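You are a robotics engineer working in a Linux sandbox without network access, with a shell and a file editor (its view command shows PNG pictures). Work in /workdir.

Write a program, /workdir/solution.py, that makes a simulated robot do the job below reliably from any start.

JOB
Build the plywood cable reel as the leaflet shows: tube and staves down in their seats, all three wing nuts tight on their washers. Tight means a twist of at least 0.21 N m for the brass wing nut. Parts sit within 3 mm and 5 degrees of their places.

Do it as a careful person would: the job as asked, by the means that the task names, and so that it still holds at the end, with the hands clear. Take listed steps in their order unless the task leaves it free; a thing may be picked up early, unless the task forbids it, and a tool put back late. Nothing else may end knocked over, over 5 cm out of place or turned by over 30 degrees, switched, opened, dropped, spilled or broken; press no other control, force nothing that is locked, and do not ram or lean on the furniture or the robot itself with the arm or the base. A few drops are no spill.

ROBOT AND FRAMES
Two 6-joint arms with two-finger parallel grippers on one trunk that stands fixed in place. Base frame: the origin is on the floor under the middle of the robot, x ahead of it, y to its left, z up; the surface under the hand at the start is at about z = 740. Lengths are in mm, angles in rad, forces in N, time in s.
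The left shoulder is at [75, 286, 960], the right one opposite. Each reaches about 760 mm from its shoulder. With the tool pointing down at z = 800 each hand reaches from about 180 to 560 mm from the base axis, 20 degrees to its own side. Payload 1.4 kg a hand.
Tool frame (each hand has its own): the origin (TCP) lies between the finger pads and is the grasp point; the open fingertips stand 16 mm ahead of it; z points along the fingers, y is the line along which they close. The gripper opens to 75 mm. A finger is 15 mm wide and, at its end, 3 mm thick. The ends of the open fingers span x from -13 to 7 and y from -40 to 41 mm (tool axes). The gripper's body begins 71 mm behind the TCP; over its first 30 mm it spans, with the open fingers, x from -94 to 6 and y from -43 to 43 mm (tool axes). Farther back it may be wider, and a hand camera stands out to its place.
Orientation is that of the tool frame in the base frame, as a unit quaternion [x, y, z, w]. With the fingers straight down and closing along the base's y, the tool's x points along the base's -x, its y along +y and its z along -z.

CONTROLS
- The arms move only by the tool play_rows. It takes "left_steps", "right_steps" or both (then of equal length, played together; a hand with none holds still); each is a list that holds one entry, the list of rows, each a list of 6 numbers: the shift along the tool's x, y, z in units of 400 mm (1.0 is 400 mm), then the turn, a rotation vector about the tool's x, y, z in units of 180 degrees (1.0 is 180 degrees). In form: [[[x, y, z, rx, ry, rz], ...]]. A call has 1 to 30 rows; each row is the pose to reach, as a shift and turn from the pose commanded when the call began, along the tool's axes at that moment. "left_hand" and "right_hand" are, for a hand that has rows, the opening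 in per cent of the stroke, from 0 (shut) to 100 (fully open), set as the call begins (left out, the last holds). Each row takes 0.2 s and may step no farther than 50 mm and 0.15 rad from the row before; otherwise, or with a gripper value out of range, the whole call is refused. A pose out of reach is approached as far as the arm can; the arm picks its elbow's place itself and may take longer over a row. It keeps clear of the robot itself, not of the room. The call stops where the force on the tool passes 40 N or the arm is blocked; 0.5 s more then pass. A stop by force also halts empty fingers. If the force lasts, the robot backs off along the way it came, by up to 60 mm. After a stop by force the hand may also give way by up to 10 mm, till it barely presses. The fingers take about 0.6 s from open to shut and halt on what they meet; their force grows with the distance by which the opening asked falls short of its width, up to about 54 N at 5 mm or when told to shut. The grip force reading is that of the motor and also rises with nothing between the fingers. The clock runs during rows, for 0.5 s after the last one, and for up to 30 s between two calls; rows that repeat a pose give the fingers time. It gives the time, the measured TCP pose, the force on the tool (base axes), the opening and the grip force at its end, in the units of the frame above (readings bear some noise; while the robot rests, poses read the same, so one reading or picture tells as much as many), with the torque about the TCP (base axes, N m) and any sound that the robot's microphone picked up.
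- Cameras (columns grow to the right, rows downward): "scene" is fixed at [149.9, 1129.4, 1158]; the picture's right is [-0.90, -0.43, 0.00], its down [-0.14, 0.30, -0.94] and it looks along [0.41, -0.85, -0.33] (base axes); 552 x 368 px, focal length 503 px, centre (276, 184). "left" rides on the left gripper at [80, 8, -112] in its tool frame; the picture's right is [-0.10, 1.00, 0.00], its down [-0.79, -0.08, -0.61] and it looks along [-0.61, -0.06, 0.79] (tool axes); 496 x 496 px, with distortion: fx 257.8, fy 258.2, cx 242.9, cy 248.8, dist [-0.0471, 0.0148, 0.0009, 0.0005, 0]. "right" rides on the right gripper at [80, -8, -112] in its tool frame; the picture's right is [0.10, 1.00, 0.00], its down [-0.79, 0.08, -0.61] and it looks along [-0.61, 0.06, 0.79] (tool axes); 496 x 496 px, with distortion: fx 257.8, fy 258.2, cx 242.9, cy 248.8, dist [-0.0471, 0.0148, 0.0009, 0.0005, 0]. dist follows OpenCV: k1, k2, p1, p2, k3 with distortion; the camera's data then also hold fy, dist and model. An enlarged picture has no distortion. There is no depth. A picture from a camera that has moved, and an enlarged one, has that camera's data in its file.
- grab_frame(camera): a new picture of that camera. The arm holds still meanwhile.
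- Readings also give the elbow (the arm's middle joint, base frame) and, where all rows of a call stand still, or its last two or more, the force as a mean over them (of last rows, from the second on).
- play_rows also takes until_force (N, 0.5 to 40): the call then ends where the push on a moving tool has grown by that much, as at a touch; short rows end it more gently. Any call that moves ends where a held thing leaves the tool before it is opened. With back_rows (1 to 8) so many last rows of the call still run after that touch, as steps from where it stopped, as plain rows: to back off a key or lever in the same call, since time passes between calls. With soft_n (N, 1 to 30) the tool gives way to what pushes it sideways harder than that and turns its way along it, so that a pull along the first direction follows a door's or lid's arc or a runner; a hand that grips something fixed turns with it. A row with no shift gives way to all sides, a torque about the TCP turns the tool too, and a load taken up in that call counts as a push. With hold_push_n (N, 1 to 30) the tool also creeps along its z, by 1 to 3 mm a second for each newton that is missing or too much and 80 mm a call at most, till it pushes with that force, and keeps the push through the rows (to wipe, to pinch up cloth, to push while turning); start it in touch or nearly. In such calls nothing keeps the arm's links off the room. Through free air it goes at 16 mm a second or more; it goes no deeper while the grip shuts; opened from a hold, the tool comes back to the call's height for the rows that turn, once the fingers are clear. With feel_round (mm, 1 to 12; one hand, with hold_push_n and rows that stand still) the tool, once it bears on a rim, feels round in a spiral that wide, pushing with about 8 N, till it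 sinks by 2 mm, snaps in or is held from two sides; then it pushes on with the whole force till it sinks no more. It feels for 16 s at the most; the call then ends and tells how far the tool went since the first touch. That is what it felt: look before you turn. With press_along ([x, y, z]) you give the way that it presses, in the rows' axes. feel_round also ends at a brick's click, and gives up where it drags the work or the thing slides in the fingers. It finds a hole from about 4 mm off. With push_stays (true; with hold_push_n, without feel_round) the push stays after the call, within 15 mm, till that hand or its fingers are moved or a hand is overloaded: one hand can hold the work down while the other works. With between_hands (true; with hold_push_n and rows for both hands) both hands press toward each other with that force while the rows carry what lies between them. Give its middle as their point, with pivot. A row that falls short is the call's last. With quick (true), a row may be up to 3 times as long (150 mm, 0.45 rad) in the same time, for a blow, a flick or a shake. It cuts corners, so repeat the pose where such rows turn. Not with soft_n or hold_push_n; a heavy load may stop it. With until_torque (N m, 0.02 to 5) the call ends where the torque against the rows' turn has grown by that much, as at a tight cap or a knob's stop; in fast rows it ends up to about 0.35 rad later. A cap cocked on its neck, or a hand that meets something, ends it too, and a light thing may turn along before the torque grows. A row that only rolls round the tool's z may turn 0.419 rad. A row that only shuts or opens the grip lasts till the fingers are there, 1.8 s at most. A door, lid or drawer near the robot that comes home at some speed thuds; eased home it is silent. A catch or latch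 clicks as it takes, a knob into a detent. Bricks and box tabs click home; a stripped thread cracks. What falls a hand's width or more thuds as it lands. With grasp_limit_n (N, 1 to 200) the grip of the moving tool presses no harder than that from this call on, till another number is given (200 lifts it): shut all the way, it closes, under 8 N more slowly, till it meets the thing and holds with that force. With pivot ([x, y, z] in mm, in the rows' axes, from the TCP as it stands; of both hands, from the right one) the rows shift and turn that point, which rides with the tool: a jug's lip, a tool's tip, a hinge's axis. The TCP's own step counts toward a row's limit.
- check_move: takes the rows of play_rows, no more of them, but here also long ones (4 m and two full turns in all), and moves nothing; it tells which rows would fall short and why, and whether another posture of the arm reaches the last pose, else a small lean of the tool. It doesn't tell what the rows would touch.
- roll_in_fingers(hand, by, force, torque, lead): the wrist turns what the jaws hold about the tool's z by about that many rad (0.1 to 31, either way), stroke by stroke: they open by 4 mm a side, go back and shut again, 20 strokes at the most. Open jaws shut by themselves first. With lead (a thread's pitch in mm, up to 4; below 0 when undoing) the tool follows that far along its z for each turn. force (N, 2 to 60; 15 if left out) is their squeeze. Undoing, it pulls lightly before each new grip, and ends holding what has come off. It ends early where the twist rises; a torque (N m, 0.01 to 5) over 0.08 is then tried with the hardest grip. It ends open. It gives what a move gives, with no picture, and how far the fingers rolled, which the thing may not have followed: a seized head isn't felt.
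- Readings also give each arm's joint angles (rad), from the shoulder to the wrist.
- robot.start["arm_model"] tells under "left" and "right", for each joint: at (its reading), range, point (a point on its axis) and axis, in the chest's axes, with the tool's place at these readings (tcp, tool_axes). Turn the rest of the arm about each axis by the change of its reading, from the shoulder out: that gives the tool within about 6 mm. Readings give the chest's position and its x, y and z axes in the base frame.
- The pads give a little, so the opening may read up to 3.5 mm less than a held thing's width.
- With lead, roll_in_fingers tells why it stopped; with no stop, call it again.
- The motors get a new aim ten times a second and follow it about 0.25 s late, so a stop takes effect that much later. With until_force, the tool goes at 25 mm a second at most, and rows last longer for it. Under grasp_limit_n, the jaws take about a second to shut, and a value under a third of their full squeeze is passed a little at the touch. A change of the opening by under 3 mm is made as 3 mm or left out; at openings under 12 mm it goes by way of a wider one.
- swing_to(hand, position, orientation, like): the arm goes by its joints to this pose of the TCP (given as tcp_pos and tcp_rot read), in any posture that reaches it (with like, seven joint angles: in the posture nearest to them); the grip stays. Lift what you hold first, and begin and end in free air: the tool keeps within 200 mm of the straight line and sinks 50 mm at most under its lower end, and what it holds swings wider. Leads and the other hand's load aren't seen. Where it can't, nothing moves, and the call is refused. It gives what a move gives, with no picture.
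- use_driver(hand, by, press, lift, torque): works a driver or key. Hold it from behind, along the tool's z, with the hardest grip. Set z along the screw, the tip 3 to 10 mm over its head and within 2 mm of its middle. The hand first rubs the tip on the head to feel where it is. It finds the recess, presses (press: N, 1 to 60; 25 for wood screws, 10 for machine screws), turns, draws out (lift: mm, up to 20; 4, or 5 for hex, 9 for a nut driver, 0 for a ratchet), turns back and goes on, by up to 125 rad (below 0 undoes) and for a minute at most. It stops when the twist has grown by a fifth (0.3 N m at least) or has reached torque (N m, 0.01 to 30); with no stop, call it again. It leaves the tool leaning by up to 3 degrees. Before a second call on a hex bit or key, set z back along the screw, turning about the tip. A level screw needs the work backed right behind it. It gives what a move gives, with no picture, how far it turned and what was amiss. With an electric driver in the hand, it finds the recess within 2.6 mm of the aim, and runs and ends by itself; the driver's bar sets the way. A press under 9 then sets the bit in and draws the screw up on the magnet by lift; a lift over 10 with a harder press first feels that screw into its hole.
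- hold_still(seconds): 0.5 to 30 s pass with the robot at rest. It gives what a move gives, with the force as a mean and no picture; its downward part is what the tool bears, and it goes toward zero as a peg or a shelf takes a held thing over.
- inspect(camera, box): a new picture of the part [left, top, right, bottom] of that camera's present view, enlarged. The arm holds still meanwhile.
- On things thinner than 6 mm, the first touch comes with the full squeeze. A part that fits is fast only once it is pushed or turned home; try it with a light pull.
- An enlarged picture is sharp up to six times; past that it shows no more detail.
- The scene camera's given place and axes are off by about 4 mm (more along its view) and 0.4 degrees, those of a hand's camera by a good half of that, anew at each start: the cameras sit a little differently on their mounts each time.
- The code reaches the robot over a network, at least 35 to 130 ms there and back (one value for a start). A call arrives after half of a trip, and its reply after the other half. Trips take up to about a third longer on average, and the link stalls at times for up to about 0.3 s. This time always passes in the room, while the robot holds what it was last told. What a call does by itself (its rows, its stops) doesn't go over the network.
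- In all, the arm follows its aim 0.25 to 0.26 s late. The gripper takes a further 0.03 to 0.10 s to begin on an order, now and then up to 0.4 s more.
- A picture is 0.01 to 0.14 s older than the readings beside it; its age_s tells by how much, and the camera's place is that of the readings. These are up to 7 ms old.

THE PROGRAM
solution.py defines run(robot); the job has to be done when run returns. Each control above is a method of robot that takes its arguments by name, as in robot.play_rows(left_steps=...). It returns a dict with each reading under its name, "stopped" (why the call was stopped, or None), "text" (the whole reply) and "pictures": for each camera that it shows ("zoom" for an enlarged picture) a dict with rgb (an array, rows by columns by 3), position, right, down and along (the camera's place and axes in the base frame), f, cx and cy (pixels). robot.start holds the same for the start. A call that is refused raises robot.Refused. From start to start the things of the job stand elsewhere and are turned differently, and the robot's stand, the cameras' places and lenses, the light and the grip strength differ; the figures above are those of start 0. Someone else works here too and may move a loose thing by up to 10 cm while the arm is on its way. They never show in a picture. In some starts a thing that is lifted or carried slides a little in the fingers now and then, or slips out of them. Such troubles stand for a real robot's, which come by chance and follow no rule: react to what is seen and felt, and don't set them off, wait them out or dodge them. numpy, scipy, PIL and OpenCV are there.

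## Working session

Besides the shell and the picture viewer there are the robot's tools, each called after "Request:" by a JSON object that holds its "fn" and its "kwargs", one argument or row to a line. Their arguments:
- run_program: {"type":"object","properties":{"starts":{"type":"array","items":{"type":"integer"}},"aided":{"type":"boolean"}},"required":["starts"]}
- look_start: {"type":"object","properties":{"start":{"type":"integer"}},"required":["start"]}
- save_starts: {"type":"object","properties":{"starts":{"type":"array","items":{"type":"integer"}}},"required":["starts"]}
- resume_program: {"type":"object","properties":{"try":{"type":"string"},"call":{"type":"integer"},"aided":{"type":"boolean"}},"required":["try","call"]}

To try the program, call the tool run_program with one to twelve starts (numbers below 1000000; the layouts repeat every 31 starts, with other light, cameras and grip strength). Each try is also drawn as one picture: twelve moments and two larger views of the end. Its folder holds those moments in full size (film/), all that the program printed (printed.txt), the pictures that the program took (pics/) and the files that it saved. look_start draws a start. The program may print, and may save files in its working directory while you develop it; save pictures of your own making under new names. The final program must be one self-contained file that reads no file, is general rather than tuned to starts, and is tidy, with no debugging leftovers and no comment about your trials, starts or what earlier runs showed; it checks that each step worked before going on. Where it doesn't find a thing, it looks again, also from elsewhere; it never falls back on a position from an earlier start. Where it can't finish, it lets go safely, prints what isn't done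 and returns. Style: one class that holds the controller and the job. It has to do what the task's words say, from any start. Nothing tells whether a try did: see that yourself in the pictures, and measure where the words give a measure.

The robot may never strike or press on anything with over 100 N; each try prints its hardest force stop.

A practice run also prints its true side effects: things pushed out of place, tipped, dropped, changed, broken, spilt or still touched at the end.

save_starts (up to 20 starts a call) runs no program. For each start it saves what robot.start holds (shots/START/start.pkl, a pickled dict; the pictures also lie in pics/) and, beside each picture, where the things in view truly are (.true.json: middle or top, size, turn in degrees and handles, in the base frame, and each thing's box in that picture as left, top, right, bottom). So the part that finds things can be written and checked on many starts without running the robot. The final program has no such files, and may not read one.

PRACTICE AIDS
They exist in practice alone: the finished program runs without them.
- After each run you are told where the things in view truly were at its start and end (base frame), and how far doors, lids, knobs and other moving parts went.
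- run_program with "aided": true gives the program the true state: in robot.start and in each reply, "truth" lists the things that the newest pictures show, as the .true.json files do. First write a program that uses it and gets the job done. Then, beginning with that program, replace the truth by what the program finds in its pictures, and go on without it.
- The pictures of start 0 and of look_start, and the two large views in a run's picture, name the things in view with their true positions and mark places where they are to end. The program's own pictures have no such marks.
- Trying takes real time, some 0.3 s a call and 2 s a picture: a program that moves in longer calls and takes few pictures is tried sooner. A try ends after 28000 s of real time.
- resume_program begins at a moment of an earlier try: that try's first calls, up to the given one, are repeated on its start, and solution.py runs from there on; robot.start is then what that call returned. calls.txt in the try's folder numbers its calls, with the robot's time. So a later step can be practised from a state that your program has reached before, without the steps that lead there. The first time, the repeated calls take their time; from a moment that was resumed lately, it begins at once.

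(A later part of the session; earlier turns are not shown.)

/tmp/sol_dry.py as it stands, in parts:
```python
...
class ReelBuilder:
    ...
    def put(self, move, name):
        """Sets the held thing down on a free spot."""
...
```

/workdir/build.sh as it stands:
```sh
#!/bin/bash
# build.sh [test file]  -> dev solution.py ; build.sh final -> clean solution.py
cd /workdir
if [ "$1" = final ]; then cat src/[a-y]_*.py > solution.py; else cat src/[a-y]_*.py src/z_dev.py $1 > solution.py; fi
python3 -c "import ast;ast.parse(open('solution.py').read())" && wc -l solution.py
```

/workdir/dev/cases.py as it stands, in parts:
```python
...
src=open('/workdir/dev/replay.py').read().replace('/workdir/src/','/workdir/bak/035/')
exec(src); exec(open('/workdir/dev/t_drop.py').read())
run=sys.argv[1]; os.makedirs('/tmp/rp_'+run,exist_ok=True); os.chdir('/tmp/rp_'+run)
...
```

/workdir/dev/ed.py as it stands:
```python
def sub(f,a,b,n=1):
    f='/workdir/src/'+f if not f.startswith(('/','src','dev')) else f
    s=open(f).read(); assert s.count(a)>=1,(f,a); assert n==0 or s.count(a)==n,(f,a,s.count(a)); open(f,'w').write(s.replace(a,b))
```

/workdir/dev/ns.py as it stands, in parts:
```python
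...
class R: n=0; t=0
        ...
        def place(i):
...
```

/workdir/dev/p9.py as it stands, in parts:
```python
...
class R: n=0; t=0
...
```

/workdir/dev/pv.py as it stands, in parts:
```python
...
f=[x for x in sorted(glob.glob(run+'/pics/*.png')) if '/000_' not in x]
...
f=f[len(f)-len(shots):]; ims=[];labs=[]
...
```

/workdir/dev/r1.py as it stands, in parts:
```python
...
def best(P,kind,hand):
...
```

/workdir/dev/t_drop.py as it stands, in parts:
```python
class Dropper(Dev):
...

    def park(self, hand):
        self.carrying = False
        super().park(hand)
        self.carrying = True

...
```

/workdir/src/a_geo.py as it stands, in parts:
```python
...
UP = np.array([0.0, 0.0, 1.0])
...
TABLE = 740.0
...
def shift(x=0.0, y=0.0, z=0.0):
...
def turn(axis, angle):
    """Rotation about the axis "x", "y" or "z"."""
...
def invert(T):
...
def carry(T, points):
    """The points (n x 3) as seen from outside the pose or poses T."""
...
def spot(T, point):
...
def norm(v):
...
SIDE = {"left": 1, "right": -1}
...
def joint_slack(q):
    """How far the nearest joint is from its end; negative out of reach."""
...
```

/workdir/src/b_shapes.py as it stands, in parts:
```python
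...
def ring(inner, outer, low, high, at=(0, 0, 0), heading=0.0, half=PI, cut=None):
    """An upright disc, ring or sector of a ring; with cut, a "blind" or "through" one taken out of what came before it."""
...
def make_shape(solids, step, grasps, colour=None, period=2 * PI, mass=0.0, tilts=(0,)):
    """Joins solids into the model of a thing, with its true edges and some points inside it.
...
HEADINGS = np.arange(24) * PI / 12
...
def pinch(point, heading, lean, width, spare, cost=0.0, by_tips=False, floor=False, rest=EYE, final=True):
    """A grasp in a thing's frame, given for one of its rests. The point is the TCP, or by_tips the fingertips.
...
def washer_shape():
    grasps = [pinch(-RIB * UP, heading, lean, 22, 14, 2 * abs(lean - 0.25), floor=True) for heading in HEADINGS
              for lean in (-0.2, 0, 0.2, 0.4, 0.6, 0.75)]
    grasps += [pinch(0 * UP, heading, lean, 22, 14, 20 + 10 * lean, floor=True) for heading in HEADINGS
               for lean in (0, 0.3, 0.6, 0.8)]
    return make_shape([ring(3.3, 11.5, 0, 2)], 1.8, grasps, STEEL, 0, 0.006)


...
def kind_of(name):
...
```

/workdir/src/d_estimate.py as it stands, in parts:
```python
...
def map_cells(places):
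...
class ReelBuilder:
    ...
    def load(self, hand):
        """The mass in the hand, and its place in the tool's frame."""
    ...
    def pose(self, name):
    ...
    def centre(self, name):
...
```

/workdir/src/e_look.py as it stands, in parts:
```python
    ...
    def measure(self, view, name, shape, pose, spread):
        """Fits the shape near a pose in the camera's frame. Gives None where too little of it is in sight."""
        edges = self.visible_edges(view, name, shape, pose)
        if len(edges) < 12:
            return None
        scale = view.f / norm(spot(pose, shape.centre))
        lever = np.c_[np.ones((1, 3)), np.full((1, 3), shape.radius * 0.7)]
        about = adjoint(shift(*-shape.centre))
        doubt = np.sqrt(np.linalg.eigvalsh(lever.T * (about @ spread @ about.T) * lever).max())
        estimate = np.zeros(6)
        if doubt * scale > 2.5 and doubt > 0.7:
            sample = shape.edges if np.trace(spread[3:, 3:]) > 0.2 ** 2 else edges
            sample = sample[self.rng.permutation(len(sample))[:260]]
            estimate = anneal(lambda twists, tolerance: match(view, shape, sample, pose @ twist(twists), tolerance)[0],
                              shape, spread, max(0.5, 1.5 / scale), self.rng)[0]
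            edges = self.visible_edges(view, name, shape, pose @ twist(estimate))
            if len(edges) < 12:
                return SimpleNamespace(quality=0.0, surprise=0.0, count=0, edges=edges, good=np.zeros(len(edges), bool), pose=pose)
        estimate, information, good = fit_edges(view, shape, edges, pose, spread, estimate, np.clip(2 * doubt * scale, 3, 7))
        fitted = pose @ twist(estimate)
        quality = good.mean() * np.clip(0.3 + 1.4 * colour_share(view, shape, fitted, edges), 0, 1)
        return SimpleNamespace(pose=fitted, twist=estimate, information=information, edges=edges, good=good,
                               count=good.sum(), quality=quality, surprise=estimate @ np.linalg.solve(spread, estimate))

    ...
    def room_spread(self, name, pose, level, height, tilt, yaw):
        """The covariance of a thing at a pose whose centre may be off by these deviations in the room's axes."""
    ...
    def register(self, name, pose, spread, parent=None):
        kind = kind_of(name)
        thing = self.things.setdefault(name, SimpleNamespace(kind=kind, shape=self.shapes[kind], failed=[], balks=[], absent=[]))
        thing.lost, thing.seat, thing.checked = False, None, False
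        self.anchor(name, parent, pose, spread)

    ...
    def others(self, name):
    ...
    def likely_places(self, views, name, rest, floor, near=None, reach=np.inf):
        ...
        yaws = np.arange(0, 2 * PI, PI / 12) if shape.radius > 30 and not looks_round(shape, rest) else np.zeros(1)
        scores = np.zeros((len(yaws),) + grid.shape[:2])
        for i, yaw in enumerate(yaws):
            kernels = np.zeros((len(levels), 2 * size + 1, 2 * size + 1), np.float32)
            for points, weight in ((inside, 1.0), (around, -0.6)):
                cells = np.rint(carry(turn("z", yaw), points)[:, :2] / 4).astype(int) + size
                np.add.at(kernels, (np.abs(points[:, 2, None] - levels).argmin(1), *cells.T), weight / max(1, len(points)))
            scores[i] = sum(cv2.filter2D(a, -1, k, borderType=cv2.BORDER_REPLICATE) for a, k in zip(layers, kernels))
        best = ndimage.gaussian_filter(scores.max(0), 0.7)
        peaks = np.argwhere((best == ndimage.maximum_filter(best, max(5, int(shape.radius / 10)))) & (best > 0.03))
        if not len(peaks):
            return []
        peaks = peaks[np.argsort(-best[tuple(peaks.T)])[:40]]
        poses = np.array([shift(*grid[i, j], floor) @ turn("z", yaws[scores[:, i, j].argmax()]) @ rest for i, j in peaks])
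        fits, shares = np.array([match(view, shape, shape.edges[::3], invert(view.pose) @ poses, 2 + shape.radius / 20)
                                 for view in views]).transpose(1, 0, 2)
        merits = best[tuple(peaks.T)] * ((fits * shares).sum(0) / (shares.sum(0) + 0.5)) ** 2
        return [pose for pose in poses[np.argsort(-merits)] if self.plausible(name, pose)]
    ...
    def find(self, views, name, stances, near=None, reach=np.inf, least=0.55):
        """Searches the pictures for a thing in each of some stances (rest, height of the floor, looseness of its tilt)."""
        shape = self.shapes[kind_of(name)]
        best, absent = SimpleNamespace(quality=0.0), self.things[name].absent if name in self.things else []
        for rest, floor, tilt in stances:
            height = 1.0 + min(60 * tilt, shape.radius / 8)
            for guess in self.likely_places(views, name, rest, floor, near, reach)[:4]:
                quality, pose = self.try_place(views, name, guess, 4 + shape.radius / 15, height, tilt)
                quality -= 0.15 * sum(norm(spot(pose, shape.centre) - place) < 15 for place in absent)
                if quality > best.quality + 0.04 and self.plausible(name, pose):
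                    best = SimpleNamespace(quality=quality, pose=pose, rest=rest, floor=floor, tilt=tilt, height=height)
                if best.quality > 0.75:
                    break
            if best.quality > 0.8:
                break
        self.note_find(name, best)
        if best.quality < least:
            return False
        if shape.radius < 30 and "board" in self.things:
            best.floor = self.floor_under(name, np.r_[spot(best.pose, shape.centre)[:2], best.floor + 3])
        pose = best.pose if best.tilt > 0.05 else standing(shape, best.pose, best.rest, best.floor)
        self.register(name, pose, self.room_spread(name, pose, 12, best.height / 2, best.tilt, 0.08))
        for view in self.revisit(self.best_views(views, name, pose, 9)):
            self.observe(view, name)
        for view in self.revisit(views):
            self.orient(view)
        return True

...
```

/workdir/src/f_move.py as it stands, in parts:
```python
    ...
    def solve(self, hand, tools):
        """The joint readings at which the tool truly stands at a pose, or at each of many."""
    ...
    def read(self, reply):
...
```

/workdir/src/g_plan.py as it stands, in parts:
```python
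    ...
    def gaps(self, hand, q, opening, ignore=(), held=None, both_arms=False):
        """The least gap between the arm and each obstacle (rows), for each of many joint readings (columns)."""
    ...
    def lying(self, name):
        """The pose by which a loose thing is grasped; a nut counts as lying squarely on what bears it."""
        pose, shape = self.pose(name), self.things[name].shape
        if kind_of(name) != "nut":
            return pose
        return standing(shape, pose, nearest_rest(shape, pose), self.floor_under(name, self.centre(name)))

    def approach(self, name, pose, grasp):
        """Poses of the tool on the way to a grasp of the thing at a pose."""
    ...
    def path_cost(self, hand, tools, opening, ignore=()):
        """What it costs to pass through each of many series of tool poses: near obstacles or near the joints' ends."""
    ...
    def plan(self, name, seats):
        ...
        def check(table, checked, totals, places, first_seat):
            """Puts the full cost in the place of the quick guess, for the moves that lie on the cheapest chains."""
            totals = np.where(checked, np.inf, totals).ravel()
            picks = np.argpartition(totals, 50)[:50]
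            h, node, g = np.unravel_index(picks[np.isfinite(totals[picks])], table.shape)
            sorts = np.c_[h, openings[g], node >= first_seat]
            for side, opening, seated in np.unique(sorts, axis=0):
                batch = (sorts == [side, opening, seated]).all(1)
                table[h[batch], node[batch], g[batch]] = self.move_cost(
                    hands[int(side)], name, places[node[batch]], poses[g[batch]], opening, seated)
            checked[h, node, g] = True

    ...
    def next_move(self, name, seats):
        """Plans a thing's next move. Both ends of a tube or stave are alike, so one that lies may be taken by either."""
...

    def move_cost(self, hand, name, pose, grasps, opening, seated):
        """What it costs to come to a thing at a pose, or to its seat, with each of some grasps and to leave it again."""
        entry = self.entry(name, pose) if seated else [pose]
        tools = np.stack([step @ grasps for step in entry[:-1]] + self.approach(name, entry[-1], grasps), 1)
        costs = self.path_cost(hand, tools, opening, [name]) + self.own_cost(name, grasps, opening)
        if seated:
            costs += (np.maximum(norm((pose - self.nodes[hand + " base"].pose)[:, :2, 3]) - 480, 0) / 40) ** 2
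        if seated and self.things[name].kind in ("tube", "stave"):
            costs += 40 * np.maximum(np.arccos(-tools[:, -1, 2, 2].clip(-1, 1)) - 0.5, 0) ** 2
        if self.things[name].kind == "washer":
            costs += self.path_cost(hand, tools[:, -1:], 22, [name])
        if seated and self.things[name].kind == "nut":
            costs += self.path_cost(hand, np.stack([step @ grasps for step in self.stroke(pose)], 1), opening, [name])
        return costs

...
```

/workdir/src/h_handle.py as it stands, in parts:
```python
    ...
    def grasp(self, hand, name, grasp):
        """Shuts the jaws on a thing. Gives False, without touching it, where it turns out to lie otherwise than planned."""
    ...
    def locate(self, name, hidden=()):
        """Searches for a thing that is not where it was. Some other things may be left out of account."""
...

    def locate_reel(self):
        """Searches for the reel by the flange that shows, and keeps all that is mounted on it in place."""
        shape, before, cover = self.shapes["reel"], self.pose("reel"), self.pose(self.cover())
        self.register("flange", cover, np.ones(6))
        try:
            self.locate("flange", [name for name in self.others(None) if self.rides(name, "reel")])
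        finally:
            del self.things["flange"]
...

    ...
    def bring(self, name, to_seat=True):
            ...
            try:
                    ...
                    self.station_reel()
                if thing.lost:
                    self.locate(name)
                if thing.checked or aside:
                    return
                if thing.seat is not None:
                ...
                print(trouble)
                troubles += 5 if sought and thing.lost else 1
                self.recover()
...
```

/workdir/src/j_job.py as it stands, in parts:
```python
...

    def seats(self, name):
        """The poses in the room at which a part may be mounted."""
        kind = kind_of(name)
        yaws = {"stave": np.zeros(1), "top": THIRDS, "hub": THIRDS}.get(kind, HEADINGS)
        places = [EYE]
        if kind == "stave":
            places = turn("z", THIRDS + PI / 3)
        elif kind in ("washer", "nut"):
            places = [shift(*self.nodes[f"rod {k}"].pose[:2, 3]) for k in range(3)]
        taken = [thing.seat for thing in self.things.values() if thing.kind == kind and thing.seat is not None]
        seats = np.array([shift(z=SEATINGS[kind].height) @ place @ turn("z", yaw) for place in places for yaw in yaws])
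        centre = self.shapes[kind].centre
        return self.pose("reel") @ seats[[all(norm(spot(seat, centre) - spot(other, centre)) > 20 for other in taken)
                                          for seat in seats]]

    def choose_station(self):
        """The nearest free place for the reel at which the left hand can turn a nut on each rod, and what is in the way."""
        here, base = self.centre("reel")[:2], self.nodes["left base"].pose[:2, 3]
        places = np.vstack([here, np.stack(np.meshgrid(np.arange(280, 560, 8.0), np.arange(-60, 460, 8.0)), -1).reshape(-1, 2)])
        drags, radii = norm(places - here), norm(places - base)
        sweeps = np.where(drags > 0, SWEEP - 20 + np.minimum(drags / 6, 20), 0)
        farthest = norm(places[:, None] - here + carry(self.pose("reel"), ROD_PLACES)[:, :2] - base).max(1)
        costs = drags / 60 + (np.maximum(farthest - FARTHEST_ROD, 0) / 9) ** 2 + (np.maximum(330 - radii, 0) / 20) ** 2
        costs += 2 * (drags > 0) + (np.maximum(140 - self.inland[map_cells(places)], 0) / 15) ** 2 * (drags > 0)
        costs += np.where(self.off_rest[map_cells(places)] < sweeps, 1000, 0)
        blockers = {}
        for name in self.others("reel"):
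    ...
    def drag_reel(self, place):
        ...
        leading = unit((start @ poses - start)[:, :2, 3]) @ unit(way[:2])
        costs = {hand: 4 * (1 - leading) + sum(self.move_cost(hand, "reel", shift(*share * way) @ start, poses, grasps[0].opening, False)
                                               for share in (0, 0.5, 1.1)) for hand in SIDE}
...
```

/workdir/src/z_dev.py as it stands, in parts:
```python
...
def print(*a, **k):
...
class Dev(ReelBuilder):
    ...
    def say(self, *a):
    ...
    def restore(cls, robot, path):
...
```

```bash
cd /workdir; cat > /tmp/e4.py <<'EOF'
exec(open('/workdir/dev/ed.py').read())
sub('e_look.py','''        best = ndimage.gaussian_filter(scores.max(0), 0.7)
''','''        best = ndimage.gaussian_filter(scores.max(0), 0.7) * (self.inland[map_cells(grid)] > 0)
        if floor > TABLE + 50 and kind_of(name) != "flange":
            best *= norm(grid - self.centre("reel")[:2]) < 140
''')
EOF
python3 /tmp/e4.py; export OMP_NUM_THREADS=1; python3 dev/p9.py 3/396 3/376 24/434| cut -c1-160; cat dev/p7.py; cat >> /tmp/v2.py <<'EOF'
for sn in (21,32,373,464):
    b=Dev.restore(R(),'/workdir/runs/035_start24/snap_%04d.pkl'%sn); b.say=lambda *a:0
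    P=b.lying(name); print(sn,b.centre(name).round(1),(invert(b.pose('board'))@P)[:3,3].round(1),np.degrees(np.arctan2(P[1,0],P[0,0])).round(), [ (h,b.move_cost(h,name,P,poses[:2],31.5,False).round(1), b.move_cost(h,name,P,poses[2:],50,False).min().round(1)) for h in SIDE])
for h in SIDE:
    for g in poses[:2]:
        q=b.solve(h,np.array(b.approach(name,P,g))); print(h,joint_slack(q).round(2), b.gaps(h,np.nan_to_num(q),31.5,[name]).min(1).round())
print([n for n in b.others(None) if n!=name])
EOF
python3 /tmp/v2.py | tail -10
```

```text
3/396 washer 0 16 inf True 0.94 [466. 247. 887.] 1 truth (468.0, 245.0, 887.0) 180 2s
3/376 washer 0 3 140 True 0.92 [465. 246. 887.] 1 truth (468.0, 245.0, 887.0) 180 0s
24/434 nut 0 16 inf False 0.2 {(523.0, -12.0, 745.0): 113, (345.0, 21.0, 749.0): 90, (334.0, 12.0, 749.0): 0} 7s
# dry run up to a named part, then pickle-less interactive debugging:  exec after setting S (layout) and UPTO
src=open('/workdir/dev/p5.py').read(); exec(src[:src.index('for s in map')])
def upto(s,stop):
    b=Dev.restore(R(),glob.glob(f'/workdir/snaps/{s}/*.pkl')[0]); b.say=lambda *a:0; b.place_board()
    place,blk=b.choose_station(); b.kept=(b.centre('reel')[:2],place)
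    for name in blk: bring(b,name,False)
    b.nodes['reel'].pose[:2,3]=place; b.kept=None
    for name in ['tube','stave 0','stave 1','stave 2','top','hub','washer 0','washer 1','washer 2','nut 0','nut 1','nut 2']:
        if name==stop: return b
        if name.startswith('nut') or FULL: bring(b,name); continue
        b.anchor(name,None,b.seats(name)[0],np.ones(6)); b.reparent(name,'reel'); b.things[name].seat=b.nodes[name].pose
FULL=False
def labels(b,hand,ignore=(),held=None):
    return ['platform','trunk']+['heldplat']*(held is not None)+['table','rest','back']+[n for n in b.others(held) if not {n,b.nodes[n].parent}&{hand,*ignore}]
def why(b,hand,q,opening,ignore=(),held=None,both=False):
    g=b.gaps(hand,np.atleast_2d(q),opening,ignore,held,both).min(1); L=labels(b,hand,ignore,held); L+=['arm']*(len(g)-len(L))
    return ' '.join('%s:%.0f'%(L[i],g[i]) for i in np.argsort(g)[:3])
None
21 [330.2  11.8 747.3] [-76.4   4.7   0. ] 48.0 [('left', array([inf, inf]), np.float64(6.7)), ('right', array([inf, inf]), np.float64(6.7))]
32 [330.2  11.7 747.3] [-76.5   4.5   0. ] 48.0 [('left', array([inf, inf]), np.float64(6.6)), ('right', array([inf, inf]), np.float64(6.6))]
373 [330.5  11.7 747.3] [-76.1   4.5   0. ] 48.0 [('left', array([inf, inf]), np.float64(inf)), ('right', array([inf, inf]), np.float64(inf))]
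464 [330.5  11.7 747.3] [-76.1   4.5   0. ] 48.0 [('left', array([inf, inf]), np.float64(inf)), ('right', array([inf, inf]), np.float64(inf))]
left [-1.02 -1.01 -1.01] [ 82. 124.  60.   0. 291. 375.  93.  80. 168.  72. 153. 151. 148. 156. 237. 224.  -6.  45. 119. 224. 157. 237.]
left [1.05 1.14 1.19] [ 65. 100.  60.   0. 285. 395.  99.  88. 170.  78. 158. 159. 156. 163. 240. 230.  -5.  42. 113. 230. 163. 240.]
right [0.46 0.47 0.48] [ 78. 124.  56.   0. 387. 362.  93.  70. 164.  72. 153. 139. 148. 144. 215. 220.  -6.  45. 108. 220. 144. 215.]
right [0.48 0.49 0.49] [ 46.  89.  50.   0. 378. 395.  99.  66. 162.  78. 165. 135. 152. 140. 213. 215.  -5.  42. 113. 215. 140. 213.]
['reel', 'top', 'stave 0', 'stave 1', 'stave 2', 'hub', 'tube', 'washer 0', 'washer 1', 'washer 2', 'board', 'ribs', 'nut 1', 'rod 0', 'rod 1', 'rod 2']
```

```bash
cd /workdir; cat > /tmp/e5.py <<'EOF'
exec(open('/workdir/dev/ed.py').read())
sub('g_plan.py','''            sorts = np.c_[h, openings[g], node >= first_seat]
            for side, opening, seated in np.unique(sorts, axis=0):
                batch = (sorts == [side, opening, seated]).all(1)
                table[h[batch], node[batch], g[batch]] = self.move_cost(
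                    hands[int(side)], name, places[node[batch]], poses[g[batch]], opening, seated)
''','''            sorts = np.c_[h, openings[g], node >= first_seat, rough[g]]
            for side, *sort in np.unique(sorts, axis=0):
                batch = (sorts == [side, *sort]).all(1)
                table[h[batch], node[batch], g[batch]] = self.move_cost(
                    hands[int(side)], name, places[node[batch]], poses[g[batch]], *sort)
''')
sub('g_plan.py','''    def move_cost(self, hand, name, pose, grasps, opening, seated):
        """What it costs to come to a thing at a pose, or to its seat, with each of some grasps and to leave it again."""
''','''    def move_cost(self, hand, name, pose, grasps, opening, seated=False, rough=False):
        """What it costs to come to a thing at a pose, or to its seat, with each of some grasps and to leave it again.

        As a last resort, the fingers of a rough grasp may come down on the board or brush other nuts.
        """
''')
sub('g_plan.py','''        if seated:
            costs += (np''','''        if rough:
            low = [name, "board", "ribs"] + [other for other in self.others(name) if kind_of(other) == "nut"]
            costs = np.minimum(costs, 30 + self.path_cost(hand, tools, opening, low))
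        if seated:
            costs += (np''')
sub('g_plan.py','''        if self.things[name].kind == "washer":
            costs +=''','''        if self.things[name].kind == "washer" and not rough:
            costs +=''')
sub('j_job.py','poses, grasps[0].opening, False)','poses, grasps[0].opening)')
sub('g_plan.py','''        """The pose by which a loose thing is grasped; a nut counts as lying squarely on what bears it."""
        pose, shape = self.pose(name), self.things[name].shape
        if kind_of(name) != "nut":
''','''        """The pose by which a loose thing is grasped; a nut or a tipped washer counts as lying squarely on what bears it."""
        pose, shape = self.pose(name), self.things[name].shape
        if kind_of(name) != "nut" and (kind_of(name) != "washer" or pose[2, 2] > 0.975):
''')
sub('b_shapes.py','''    return make_shape([ring(3.3, 11.5, 0, 2)]''','''    grasps += [pinch(0 * UP, heading, lean, None, 40, 35, floor=True, final=False) for heading in HEADINGS for lean in (0.2, 0.6)]
    return make_shape([ring(3.3, 11.5, 0, 2)]''')
sub('h_handle.py','troubles += 5 if sought and thing.lost else 1','troubles += 3 if sought and thing.lost else 1')
sub('e_look.py','self.room_spread(name, pose, 12, best.height / 2, best.tilt, 0.08))','self.room_spread(name, pose, 12, best.height / 2 + 7 * (len(absent) % 2), best.tilt, 0.08))')
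sub('h_handle.py','''                if thing.lost:
                    self.locate(name)
''','''                if thing.lost:
                    self.locate(name)
                    thing.seat = self.seat_under(name) if to_seat else None
''')
sub('h_handle.py','''    def locate_reel(self):''','''    def seat_under(self, name):
        """The seat, over the reel, that a part has fallen into, if any."""
        seats, pose, centre = self.seats(name), self.pose(name), self.things[name].shape.centre
        seats = seats[norm(spot(seats, centre) - spot(pose, centre)) < 4]
        if len(seats) and kind_of(name) != "nut":
            return invert(self.pose("reel")) @ seats[(seats[:, :3, 0] @ pose[:3, 0]).argmax()]
        return None

    def locate_reel(self):''')
sub('e_look.py','SimpleNamespace(kind=kind, shape=self.shapes[kind], failed=[], balks=[], absent=[]))','SimpleNamespace(\n            kind=kind, shape=self.shapes[kind], hand="left", failed=[], balks=[], absent=[]))')
EOF
python3 /tmp/e5.py; export OMP_NUM_THREADS=1; python3 /tmp/v2.py | sed -n 11p;  python3 dev/lg.py 035_start3 436 441 | cut -c1-250; cat dev/pv.py | head -20
```

```text
[('left', np.int64(134), np.float64(58.3), array([360., 203., 884.])), ('left', np.int64(1), np.float64(4.5), array([417., 227., 888.]))]
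436 insp washer 1 q0.95 s2 n37
437 play 10  [404.7 220.2 943.6] F [ 6.2 -1.6  1.8] o 20.8 52.4 
438 insp washer 1 q0.97 s0 n38
439 insp top q0.38 s3 n74 hub q0.81 s2 n111 rod 1 q0.62 s1 n69 rod 2 q0.75 s0 n69 washer 1 q0.95 s0 n37
440 grab flange q0.94 s0 n160
441 play 12  [265.7 444.5 999.5] F [3.  1.  1.9] o 20.8 51.6 
# pv.py run size cols n1 n2 ... : pictures of calls with fitted edges
import glob,sys,pickle,cv2,numpy as np
sys.path.insert(0,'/workdir/dev')
from mont import mont
run='/workdir/runs/'+sys.argv[1]; d=pickle.load(open(run+'/log.pkl','rb')); n0=d.get('n0',0)
f=[x for x in sorted(glob.glob(run+'/pics/*.png')) if '/000_' not in x]
shots=[i for i,(n,k,r) in enumerate(d['log'],n0+1) for _ in r.get('pictures',{})]
f=f[len(f)-len(shots):]; ims=[];labs=[]
for a in sys.argv[4:]:
    n=int(a.strip('r')); 
    if n not in shots: n=min(shots,key=lambda s:abs(s-n))
    im=cv2.imread(f[shots.index(n)])[:,:,::-1].copy(); lab=str(n)
    for x in d['fits']:
        if x['n']==n and 'r' not in a:
            lab+=' %s %.2f'%(x['name'][:2],x['quality'])
            for u,g in zip(x['px'],x['good']): cv2.circle(im,(int(u[0]*4),int(u[1]*4)),4,(0,255,0) if g else (255,0,0),-1,cv2.LINE_AA,2)
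    ims.append(im);labs.append(lab)
mont(ims,int(sys.argv[3]),size=int(sys.argv[2]),labels=labs)
```

```bash
cd /workdir; python3 dev/pv.py 035_start3 496 3 439 439r 338; python3 - <<'EOF'
import pickle,glob,numpy as np
# qualities of the cover in all fits, by run
for run in sorted(glob.glob('/workdir/runs/03[245]*')):
    d=pickle.load(open(run+'/log.pkl','rb'))
    q=[(f['n'],f['name'],round(f['quality'],2),len(f['good'])) for f in d['fits'] if f['name'] in('top','reel') and f['quality']<0.55 and f['camera']!='scene' and f['n']>21]
    print(run[-11:],q[:8])
EOF
```

```text
032_start43 []
032_start47 []
032_start52 [(728, 'top', 0.0, 10)]
032_start56 [(758, 'top', 0.0, 10)]
034_start14 [(84, 'reel', np.float64(0.54), 26), (110, 'reel', np.float64(0.31), 187)]
034_start26 []
034_start27 []
/034_start5 [(180, 'reel', np.float64(0.32), 13), (184, 'reel', np.float64(0.46), 13)]
035_start11 []
035_start24 []
/035_start3 [(439, 'top', np.float64(0.38), 74)]
/035_start8 []
```

View /workdir/v/a.png

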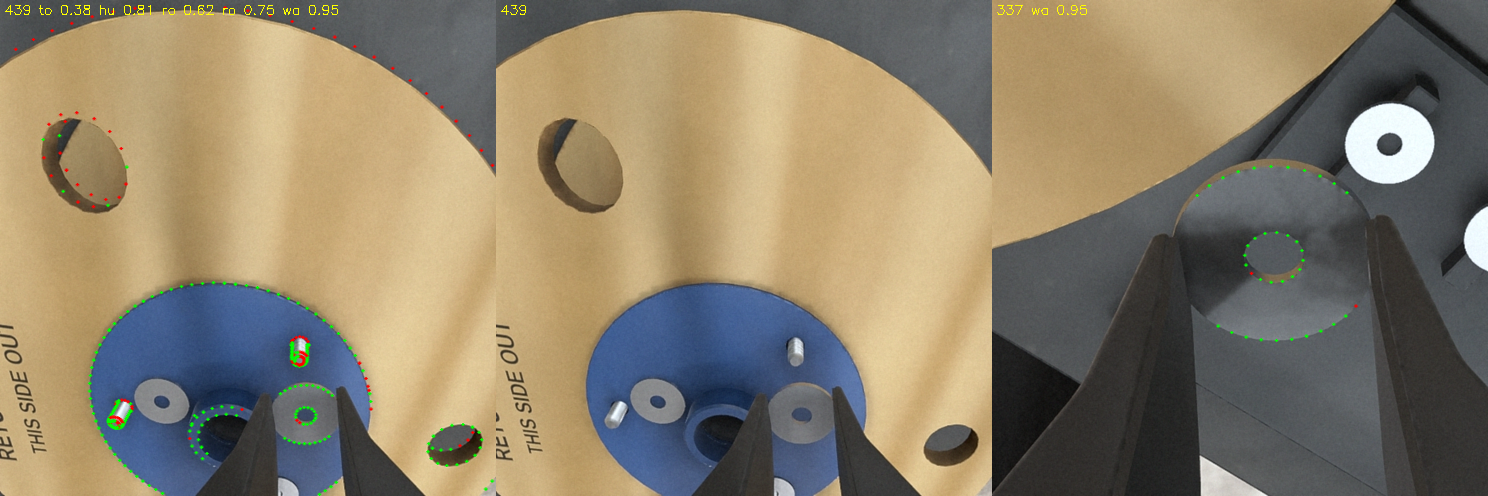

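```bash
cd /workdir; python3 - <<'EOF'
s=open('dev/t_drop.py').read()
s=s.replace('''    def park(self, hand):''','''    lay = None

    def spots(self, name):
        if self.lay is None:
            return super().spots(name)
        shape = self.things[name].shape; rests = shape.rests; shape.rests = [rests[self.lay]]
        puts, gets, fees = super().spots(name); shape.rests = rests
        if self.lay == 2:
            puts = gets @ shift(34) @ turn('y', 0.3) @ shift(-34)
        return puts, gets, fees

    def bring(self, name, to_seat=True):
        k = self.todo.get('lay ' + kind_of(name))
        if k and to_seat:
            self.lay = k.pop(0); keep = self.todo; self.todo = {}
            try:
                super().bring(name, False); self.things[name].lost = True; self.say('LAID', name)
            except Trouble:
                pass
            self.lay = None; self.todo = keep
        k = self.todo.get('move ' + kind_of(name))
        if k and to_seat and self.nodes[name].parent is None and not self.things[name].lost:
            self.nodes[name].pose = shift(*k.pop(0)) @ self.nodes[name].pose; self.say('SHIFTED', name)
        super().bring(name, to_seat)

    def park(self, hand):''')
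s=s[:s.index('PLANS = ')]+'''PLANS = [{'lay tube': [1], 'move stave': [(-60, -50)], 'washer': [None, 1.0], 'nut': [None, 0.5, None, None, 0.9]},
         {'lay stave': [1], 'hub': [0.3], 'washer': [0.7, None, 0.1], 'nut': [0.8, None, 1.0]},
         {'lay stave': [2], 'move hub': [(50, 60)], 'move washer': [(-40, -70)], 'nut': [0.3]},
         {'tube': [0.2], 'stave': [None, 0.9], 'hub': [0.8], 'move top': [(-50, 30)], 'washer': [0.85]}]
'''
open('dev/t_drop.py','w').write(s)
EOF
cat > /tmp/lay.py <<'EOF'
import sys
sys.argv=sys.argv[:1]
exec(open('/workdir/dev/p5.py').read()); exec(open('/workdir/dev/t_drop.py').read())
for run,sn,name,k in (('3',49,'tube',1),('8',69,'stave 0',1),('24',80,'stave 2',2)):
    b=Dropper.restore(R(),'/workdir/runs/035_start%s/snap_%04d.pkl'%(run,sn)); b.say=lambda *a:0; b.lay=k
    m=b.next_move(name,None); print(name,b.chain,(m.place@m.grasp.pose)[2,2], carry(m.place,b.things[name].shape.outline)[:,2].min())
EOF
python3 /tmp/lay.py; ./build.sh dev/t_drop.py
```

```text
2660 solution.py
Traceback (most recent call last):
  File "/tmp/lay.py", line 6, in <module>
    m=b.next_move(name,None); print(name,b.chain,(m.place@m.grasp.pose)[2,2], carry(m.place,b.things[name].shape.outline)[:,2].min())
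  File "/tmp/all_6759.py", line 1761, in next_move
    raise Trouble(f"no way to move the {name}")
Trouble: no way to move the tube
```

```bash
cd /workdir; python3 - <<'EOF'
s=open('dev/t_drop.py').read()
s=s.replace('''        if self.lay == 2:''','''        if name == 'tube':
            puts = gets = (gets[:, None] @ turn('z', HEADINGS[::4])).reshape(-1, 4, 4); fees = np.repeat(fees, 6)
        if self.lay == 2:''')
open('dev/t_drop.py','w').write(s)
EOF
python3 /tmp/lay.py; ./build.sh dev/t_drop.py
```

```text
2662 solution.py
Traceback (most recent call last):
  File "/tmp/lay.py", line 6, in <module>
    m=b.next_move(name,None); print(name,b.chain,(m.place@m.grasp.pose)[2,2], carry(m.place,b.things[name].shape.outline)[:,2].min())
  File "/tmp/all_6782.py", line 1761, in next_move
    raise Trouble(f"no way to move the {name}")
Trouble: no way to move the tube
```

```bash
cd /workdir; python3 - <<'EOF'
s=open('dev/t_drop.py').read()
a=s.index('    def spots(self, name):'); b=s.index('        k = self.todo.get(\'move \'')
s=s[:a]+'''    def seats(self, name):
        if self.lay is None:
            return super().seats(name)
        if getattr(self, 'lay_seats', None) is None:
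            shape = self.things[name].shape; rests = shape.rests; shape.rests = [rests[self.lay]]; nr = nearest_rest
            puts = self.spots(name)[0]; shape.rests = rests
            if name == 'tube':
                puts = (puts[::2, None] @ turn('z', HEADINGS[::6])).reshape(-1, 4, 4)
            if self.lay == 2:
                puts = puts @ shift(34) @ turn('y', 0.3) @ shift(-34)
            self.lay_seats = puts[norm(puts[:, :2, 3] - self.centre('reel')[:2]) > 250]
        return self.lay_seats

    def entry(self, name, seat):
        return super().entry(name, seat) if self.lay is None else [shift(z=h) @ seat for h in (50, 20, 0)]

    def mount(self, move, name):
        if self.lay is None:
            return super().mount(move, name)
        self.put(move, name); self.things[name].lost = True; self.say('LAID', name); self.lay = None; self.todo = self.keep

    def bring(self, name, to_seat=True):
        k = self.todo.get('lay ' + kind_of(name))
        if k and to_seat:
            self.lay = k.pop(0); self.keep = self.todo; self.todo = {}
'''+s[b:]
open('dev/t_drop.py','w').write(s)
EOF
sed -i 's/next_move(name,None)/next_move(name,b.seats(name))/' /tmp/lay.py; python3 /tmp/lay.py; ./build.sh dev/t_drop.py
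```

```text
tube [('left', np.int64(5), np.float64(15.5), array([567., 118., 740.])), ('right', np.int64(6), np.float64(4.4), array([ 392., -300.,  756.]))] -0.7316888688738208 740.0
stave 0 [('right', np.int64(51), np.float64(14.2), array([ 365., -429.,  740.])), ('right', np.int64(147), np.float64(5.4), array([ 347., -446.,  814.]))] -0.9689124217106447 740.0
stave 2 [('right', np.int64(67), np.float64(11.7), array([ 403., -375.,  740.])), ('right', np.int64(6), np.float64(3.2), array([ 507., -298.,  707.]))] -0.9689124217106447 740.0
2667 solution.py
```

Request:
{"fn": "run_program", "kwargs": {
  "starts": [3,8,24,11],
  "aided": true
}}

```text
start 3: the program ran to its end; ended at 1007 s after 600 calls; force stops 0; side effects: none; picture: runs/036_start3/film.png
truly, at the start (base frame, mm): bottom flange with tie rods middle [487.0, 263.0, 820.0], turned -89.0 degrees; arbor tube middle [650.0, 469.0, 808.0], turned -54.0 degrees; drum stave middle [353.0, -228.0, 803.0], turned 90.0 degrees; drum stave middle [425.0, -103.0, 803.0], turned -81.0 degrees; drum stave middle [598.0, -148.0, 803.0], turned -65.0 degrees; top flange middle [394.0, 598.0, 764.0], turned -65.0 degrees; hub plate middle [599.0, 3.0, 748.0], turned -166.0 degrees; wide washer middle [377.0, 60.0, 757.0], turned -95.0 degrees; wide washer middle [373.0, 16.0, 757.0], turned -95.0 degrees; wide washer middle [369.0, -28.0, 757.0], turned -95.0 degrees; brass wing nut middle [686.0, 194.0, 745.0], turned -28.0 degrees; brass wing nut middle [315.0, 381.0, 745.0], turned -7.0 degrees; brass wing nut middle [478.0, 21.0, 745.0], turned 45.0 degrees; hardware board middle [338.0, 19.0, 748.0], turned -95.0 degrees; flange rest middle [432.0, 518.0, 752.0], turned -67.0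 degrees
truly, at the end (base frame, mm): bottom flange with tie rods middle [439.0, 257.0, 820.0], turned -102.0 degrees; arbor tube middle [439.0, 257.0, 814.0], turned 78.0 degrees; drum stave middle [492.0, 246.0, 809.0], turned -12.0 degrees; drum stave middle [403.0, 217.0, 809.0], turned -132.0 degrees; drum stave middle [422.0, 309.0, 809.0], turned 108.0 degrees; top flange middle [440.0, 257.0, 875.0], turned -102.0 degrees; hub plate middle [440.0, 257.0, 892.0], turned 138.0 degrees; wide washer middle [487.0, 248.0, 887.0], turned -61.0 degrees; wide washer middle [424.0, 303.0, 887.0], turned -57.0 degrees; wide washer middle [407.0, 221.0, 887.0], turned -92.0 degrees; brass wing nut middle [407.0, 222.0, 902.0], turned -100.0 degrees; brass wing nut middle [424.0, 303.0, 902.0], turned 77.0 degrees; brass wing nut middle [486.0, 247.0, 902.0], turned 65.0 degrees; flange rest middle [432.0, 518.0, 752.0], turned -67.0 degrees
the stave 0 is not where it was
test drop
   STOP 352 stopped in row 3 (left hand): the held thing left the tool; the commanded pose is now th
the move was cut short: stopped in row 3 (left hand): the held thing left the tool; the commanded po
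the jaws missed the washer 0
the jaws missed the washer 0
test drop
the reel is built and its nuts are tight

start 8: the program ran to its end; ended at 2331 s after 1668 calls; force stops 0; side effects: none; picture: runs/036_start8/film.png
truly, at the start (base frame, mm): bottom flange with tie rods middle [476.0, 170.0, 820.0], turned -79.0 degrees; arbor tube middle [730.0, -50.0, 808.0], turned 169.0 degrees; drum stave middle [651.0, -311.0, 803.0], turned 171.0 degrees; drum stave middle [390.0, -225.0, 803.0], turned -160.0 degrees; drum stave middle [522.0, -267.0, 803.0], turned -4.0 degrees; top flange middle [474.0, 501.0, 768.0], turned -91.0 degrees; hub plate middle [605.0, -81.0, 748.0], turned -84.0 degrees; wide washer middle [450.0, -31.0, 757.0], turned -90.0 degrees; wide washer middle [450.0, -75.0, 757.0], turned -90.0 degrees; wide washer middle [450.0, -119.0, 757.0], turned -90.0 degrees; brass wing nut middle [331.0, -111.0, 745.0], turned 67.0 degrees; brass wing nut middle [403.0, -103.0, 753.0], turned -145.0 degrees; brass wing nut middle [504.0, -169.0, 745.0], turned -176.0 degrees; hardware board middle [415.0, -75.0, 748.0], turned -90.0 degrees; flange rest middle [470.0, 453.0, 752.0], turned -101.0 degrees
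truly, at the end (base frame, mm): bottom flange with tie rods middle [434.0, 183.0, 820.0], turned -74.0 degrees; drum stave middle [486.0, 199.0, 809.0], turned 17.0 degrees; drum stave middle [394.0, 220.0, 809.0], turned 136.0 degrees; top flange middle [434.0, 183.0, 875.0], turned -74.0 degrees; hub plate middle [434.0, 183.0, 892.0], turned -74.0 degrees; wide washer middle [480.0, 196.0, 887.0], turned -134.0 degrees; wide washer middle [422.0, 136.0, 887.0], turned 175.0 degrees; wide washer middle [399.0, 216.0, 887.0], turned -82.0 degrees; brass wing nut middle [399.0, 216.0, 903.0], turned -119.0 degrees; brass wing nut middle [508.0, 252.0, 893.0], turned -134.0 degrees; brass wing nut middle [413.0, 101.0, 893.0], turned 81.0 degrees; flange rest middle [470.0, 453.0, 752.0], turned -101.0 degrees
test drop
test drop
   TEXT 360 heard: thud
test drop
the washer 0 is not where it was
   STOP 410 stopped in row 4 (right hand): the held thing left the tool; the commanded pose is now t
the move was cut short: stopped in row 4 (right hand): the held thing left the tool; the commanded p
not done: nut 0, nut 1, nut 2

start 24: the program ran to its end; ended at 1143 s after 771 calls; force stops 0; side effects: none; picture: runs/036_start24/film.png
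truly, at the start (base frame, mm): bottom flange with tie rods middle [537.0, 257.0, 820.0], turned -84.0 degrees; arbor tube middle [731.0, 408.0, 808.0], turned 126.0 degrees; drum stave middle [352.0, -219.0, 803.0], turned 5.0 degrees; drum stave middle [458.0, -129.0, 803.0], turned 48.0 degrees; drum stave middle [657.0, -179.0, 803.0], turned -119.0 degrees; top flange middle [495.0, 578.0, 768.0], turned -98.0 degrees; hub plate middle [651.0, -13.0, 748.0], turned -59.0 degrees; wide washer middle [448.0, 53.0, 757.0], turned -90.0 degrees; wide washer middle [448.0, 9.0, 757.0], turned -90.0 degrees; wide washer middle [447.0, -35.0, 757.0], turned -90.0 degrees; brass wing nut middle [523.0, -12.0, 745.0], turned 31.0 degrees; brass wing nut middle [321.0, 138.0, 745.0], turned -112.0 degrees; brass wing nut middle [336.0, 14.0, 749.0], turned 139.0 degrees; hardware board middle [413.0, 9.0, 748.0], turned -90.0 degrees
truly, at the end (base frame, mm): bottom flange with tie rods middle [438.0, 272.0, 820.0], turned -82.0 degrees; arbor tube middle [438.0, 271.0, 814.0], turned 141.0 degrees; drum stave middle [492.0, 278.0, 809.0], turned 7.0 degrees; drum stave middle [406.0, 316.0, 809.0], turned 127.0 degrees; drum stave middle [417.0, 222.0, 809.0], turned -112.0 degrees; top flange middle [439.0, 271.0, 875.0], turned -82.0 degrees; hub plate middle [439.0, 272.0, 892.0], turned -82.0 degrees; wide washer middle [486.0, 279.0, 887.0], turned -23.0 degrees; wide washer middle [421.0, 228.0, 887.0], turned -87.0 degrees; wide washer middle [409.0, 310.0, 887.0], turned -157.0 degrees; brass wing nut middle [486.0, 278.0, 902.0], turned 84.0 degrees; brass wing nut middle [420.0, 227.0, 902.0], turned -111.0 degrees; brass wing nut middle [409.0, 310.0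, 902.0], turned 84.0 degrees; flange rest middle [495.0, 578.0, 752.0], turned -98.0 degrees
the tube doesn't go in
the stave 1 is not down in its seat
the hub is not where it was
the washer 2 is not where it was
   TEXT 585 heard: thud
test drop
the reel is built and its nuts are tight

start 11: the program ran to its end; ended at 117 s after 68 calls; force stops 0; side effects: none; picture: runs/036_start11/film.png
truly, at the start (base frame, mm): bottom flange with tie rods middle [498.0, 285.0, 820.0], turned -86.0 degrees; arbor tube middle [690.0, 130.0, 808.0], turned -83.0 degrees; drum stave middle [395.0, -234.0, 803.0], turned 150.0 degrees; drum stave middle [527.0, -237.0, 803.0], turned -29.0 degrees; drum stave middle [732.0, -212.0, 803.0], turned 172.0 degrees; top flange middle [520.0, 679.0, 763.0], turned 42.0 degrees; hub plate middle [615.0, -27.0, 748.0], turned -35.0 degrees; wide washer middle [450.0, 69.0, 757.0], turned -90.0 degrees; wide washer middle [450.0, 25.0, 757.0], turned -90.0 degrees; wide washer middle [450.0, -19.0, 757.0], turned -90.0 degrees; brass wing nut middle [582.0, 98.0, 745.0], turned 73.0 degrees; brass wing nut middle [312.0, 22.0, 745.0], turned 162.0 degrees; brass wing nut middle [361.0, -93.0, 745.0], turned -38.0 degrees; hardware board middle [415.0, 25.0, 748.0], turned -90.0 degrees
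truly, at the end (base frame, mm): bottom flange with tie rods middle [439.0, 291.0, 820.0], turned -85.0 degrees; arbor tube middle [650.0, 106.0, 756.0], turned -177.0 degrees; drum stave middle [395.0, -234.0, 803.0], turned 150.0 degrees; drum stave middle [527.0, -237.0, 803.0], turned -29.0 degrees; drum stave middle [732.0, -212.0, 803.0], turned 172.0 degrees; top flange middle [520.0, 679.0, 763.0], turned 42.0 degrees; hub plate middle [615.0, -27.0, 748.0], turned -35.0 degrees; wide washer middle [450.0, 69.0, 757.0], turned -90.0 degrees; wide washer middle [450.0, 25.0, 757.0], turned -90.0 degrees; wide washer middle [450.0, -19.0, 757.0], turned -90.0 degrees; brass wing nut middle [582.0, 98.0, 745.0], turned 73.0 degrees; brass wing nut middle [312.0, 22.0, 745.0], turned 162.0 degrees; flange rest middle [523.0, 584.0, 752.0], turned -101.0 degrees
   TEXT 42 heard: thud
test drop
no way to move the tube
no way to move the tube
no way to move the tube
the tube could not be brought to its place
no way to move the tube
not done: top, stave 0, stave 1, stave 2, hub, tube, washer 0, washer 1, washer 2, nut 0, nut 1, nut
```

```bash
cd /workdir; cp -r src bak/036; sh() { grep -v -E "twist|stroke|lowered|pressed|touched|started|seated|END|RECOVER" runs/036_start$1/steps.txt | sed 's/ [0-9]*s\]/]/' | cut -c1-100 | awk '{printf "%s | ", $0} END {print ""}'; }; sh 8 | cut -c1-5200
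```

```text
[21] survey  | [31] stationed [429. 184. 747.] | [31] plan tube r17/13 l2/0 | [39] plan tube r528/13 l2/0 | [45] plan tube l2/0 | [53] plan tube l528/0 | [74] plan stave 0 r51/14 r147/5 | [83] plan stave 0 r172/14 r147/6 | [90] plan stave 0 r147/5 | [99] plan stave 0 r172/6 | [105] LAID stave 0 | [109] find stave 0 0.87 [ 394. -260.  756.] 90 | [109] plan stave 0 r146/20 l117/5 | [109] plan stave 0 l166/33 r146/20 l117/5 | [117] plan stave 0 r172/18 l117/5 | [123] plan stave 0 l117/5 | [132] plan stave 0 l172/5 | [150] plan stave 1 r117/13 | [159] plan stave 1 r172/14 | [195] plan stave 2 r5/15 l29/5 | [203] plan stave 2 r172/16 l29/5 | [209] plan stave 2 l29/5 | [217] plan stave 2 l172/5 | [232] plan top l116/2 | [241] plan top l120/2 | [253] plan hub l135/4 | [263] plan hub l216/2 | [264] DROP hub [ 542. -134.  844.] | !! test drop | [271] find hub 0.87 [ 535. -168.  748.] 6 | [271] plan hub l159/4 | [285] plan hub l216/2 | [309] plan washer 2 l4/15 | [322] plan washer 2 l288/5 | [323] DROP washer 2 [416. 151. 939.] | !! test drop | [329] find washer 2 0.98 [418. 150. 885.] 2 | [329] plan washer 2 l164/32 | [337] plan washer 2 l288/20 | [349] plan washer 1 l4/15 | [358] plan washer 1 l288/5 | [359] DROP washer 1 [431. -46. 859.] | !!    TEXT 360 heard: thud | !! test drop | [366] find washer 1 1.0 [418. -51. 759.] 0 | [366] plan washer 1 l157/35 | [380] plan washer 1 l288/23 | [395] plan washer 0 l3/16 | !! the washer 0 is not where it was | [402] find washer 0 1.0 [443. -56. 755.] 1 | [402] plan washer 0 r171/58 | !!    STOP 410 stopped in row 4 (right hand): the held thing left the tool; the commanded pose is no | !! the move was cut short: stopped in row 4 (right hand): the held thing left the tool; the commande | [415] find washer 0 0.98 [454. -59. 756.]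 1 | [415] plan washer 0 l211/46 | !! the jaws missed the washer 0 | [431] plan washer 0 l154/38 | [434] plan washer 0 r171/61 | [444] plan washer 0 r288/52 | !! a pose is out of reach | [453] plan washer 0 r288/67 l212/28 | [460] plan washer 0 l216/28 | [474] plan washer 0 l288/22 | [491] plan nut 0 r12/49 r2/21 l1/5 | [500] plan nut 0 r226/43 r2/21 l1/5 | [501] DROP nut 0 [ 358. -237.  799.] | !! test drop | [507] find nut 0 0.83 [ 361. -235.  744.] 111 | [507] plan nut 0 r2/21 l1/5 | [515] plan nut 0 r226/18 l1/5 | [521] plan nut 0 l1/5 | [535] plan nut 0 l226/1 | [536] DROP nut 0 [393. 216. 935.] | !! test drop | [542] find nut 0 0.1 [374. 317. 889.] 113 | [545] find nut 0 0.0 | [565] find nut 0 0.82 [ 483. -180.  745.] 114 | [565] plan nut 0 r5/36 r2/21 l1/5 | [575] plan nut 0 r226/31 r2/21 l1/5 | [581] plan nut 0 r2/21 l1/5 | [590] plan nut 0 r226/17 l1/5 | [596] plan nut 0 l1/5 | [610] plan nut 0 l226/1 | !! the nut 0 doesn't go in | [680] plan nut 0 l226/9 | !! the nut 0 doesn't go in | [750] find nut 0 0.46 [405.  84. 890.] 0 | [753] find nut 0 0.38 [404.  84. 891.] 3 | [773] find nut 0 0.56 [396. 215. 894.] 2 | [773] plan nut 0 l0/26 | [779] nut 0 regrasp [ 2.37  2.38 22.6 ] | !! the jaws missed the nut 0 | !! no way to move the nut 0 | [790] find nut 0 0.09 [348. 305. 890.] 114 | [793] find nut 0 0.27 [406.  86. 890.] 2 | [813] find nut 0 0.42 [406.  84. 889.] 1 | !! the nut 0 is nowhere to be seen | !! the nut 0 could not be brought to its place | [813] plan nut 1 r2/22 l1/5 | [823] plan nut 1 r226/18 l1/5 | [830] plan nut 1 l1/5 | [839] plan nut 1 l226/1 | !! the nut 1 doesn't go in | [921] plan nut 1 l226/9 | !! the nut 1 doesn't go in | !!    TEXT 1010 heard: thud | [1015] find nut 1 0.66 [400. -26. 756.] 112 | [1015] plan nut 1 r5/51 r2/36 l1/21 | [1025]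 plan nut 1 r226/48 r2/36 l1/21 | [1031] plan nut 1 r2/36 l1/21 | [1040] plan nut 1 r226/33 l1/21 | [1046] plan nut 1 l1/21 | [1057] nut 1 regrasp [ 5.82  4.35 24.07] | [1064] nut 1 regrasp [ 5.11  6.75 23.07] | [1072] nut 1 regrasp [ 5.01  6.72 23.26] | !!    TEXT 1074 heard: thud | !! the jaws missed the nut 1 | [1076] plan nut 1 l1/25 | !! the nut 1 is not where it was | [1082] find nut 1 0.62 [478.  -5. 748.] 96 | [1085] find nut 1 0.81 [477.  -5. 748.] 91 | [1085] plan nut 1 l33/69 l2/38 l0/21 | [1097] plan nut 1 l226/64 l2/39 l0/21 | [1107] find nut 1 0.75 [311. 508. 748.] 111 | [1107] plan nut 1 l3/54 l2/37 l0/21 | [1116] plan nut 1 l226/49 l2/37 l0/21 | [1122] plan nut 1 l2/37 l0/21 | [1131] plan nut 1 l226/34 l0/21 | [1137] plan nut 1 l0/20 | [1145] plan nut 1 l226/17 | !! the nut 1 doesn't go in | [1260] plan nut 1 l226/25 | !! the nut 1 doesn't go in | [1384] find nut 1 0.56 [397. 214. 893.] 1 | [1387] find nut 1 0.49 [396. 214. 895.] 1 | [1407] find nut 1 0.6 [397. 213. 894.] 1 | !! no way to move the nut 1 | [1412] find nut 1 0.31 [500. 250. 891.] 2 | [1415] find nut 1 0.33 [518. 267. 886.] 3 | [1435] find nut 1 0.38 [398. 212. 890.] 1 | !! the nut 1 is nowhere to be seen | !! the nut 1 could not be brought to its place | [1435] plan nut 2 r2/21 l1/5 | !! the nut 2 is not where it was | [1442] find nut 2 0.0 | [1445] find nut 2 0.0 | [1465] find nut 2 0.75 [395. 211. 893.] 2 | !! no way to move the nut 2 | [1470] find nut 2 0.32 [499. 250. 891.] 3 | [1473] find nut 2 0.29 [508. 254. 889.] 112 | [1493] find nut 2 0.46 [398. 212. 890.] 4 | !! the nut 2 is nowhere to be see
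```

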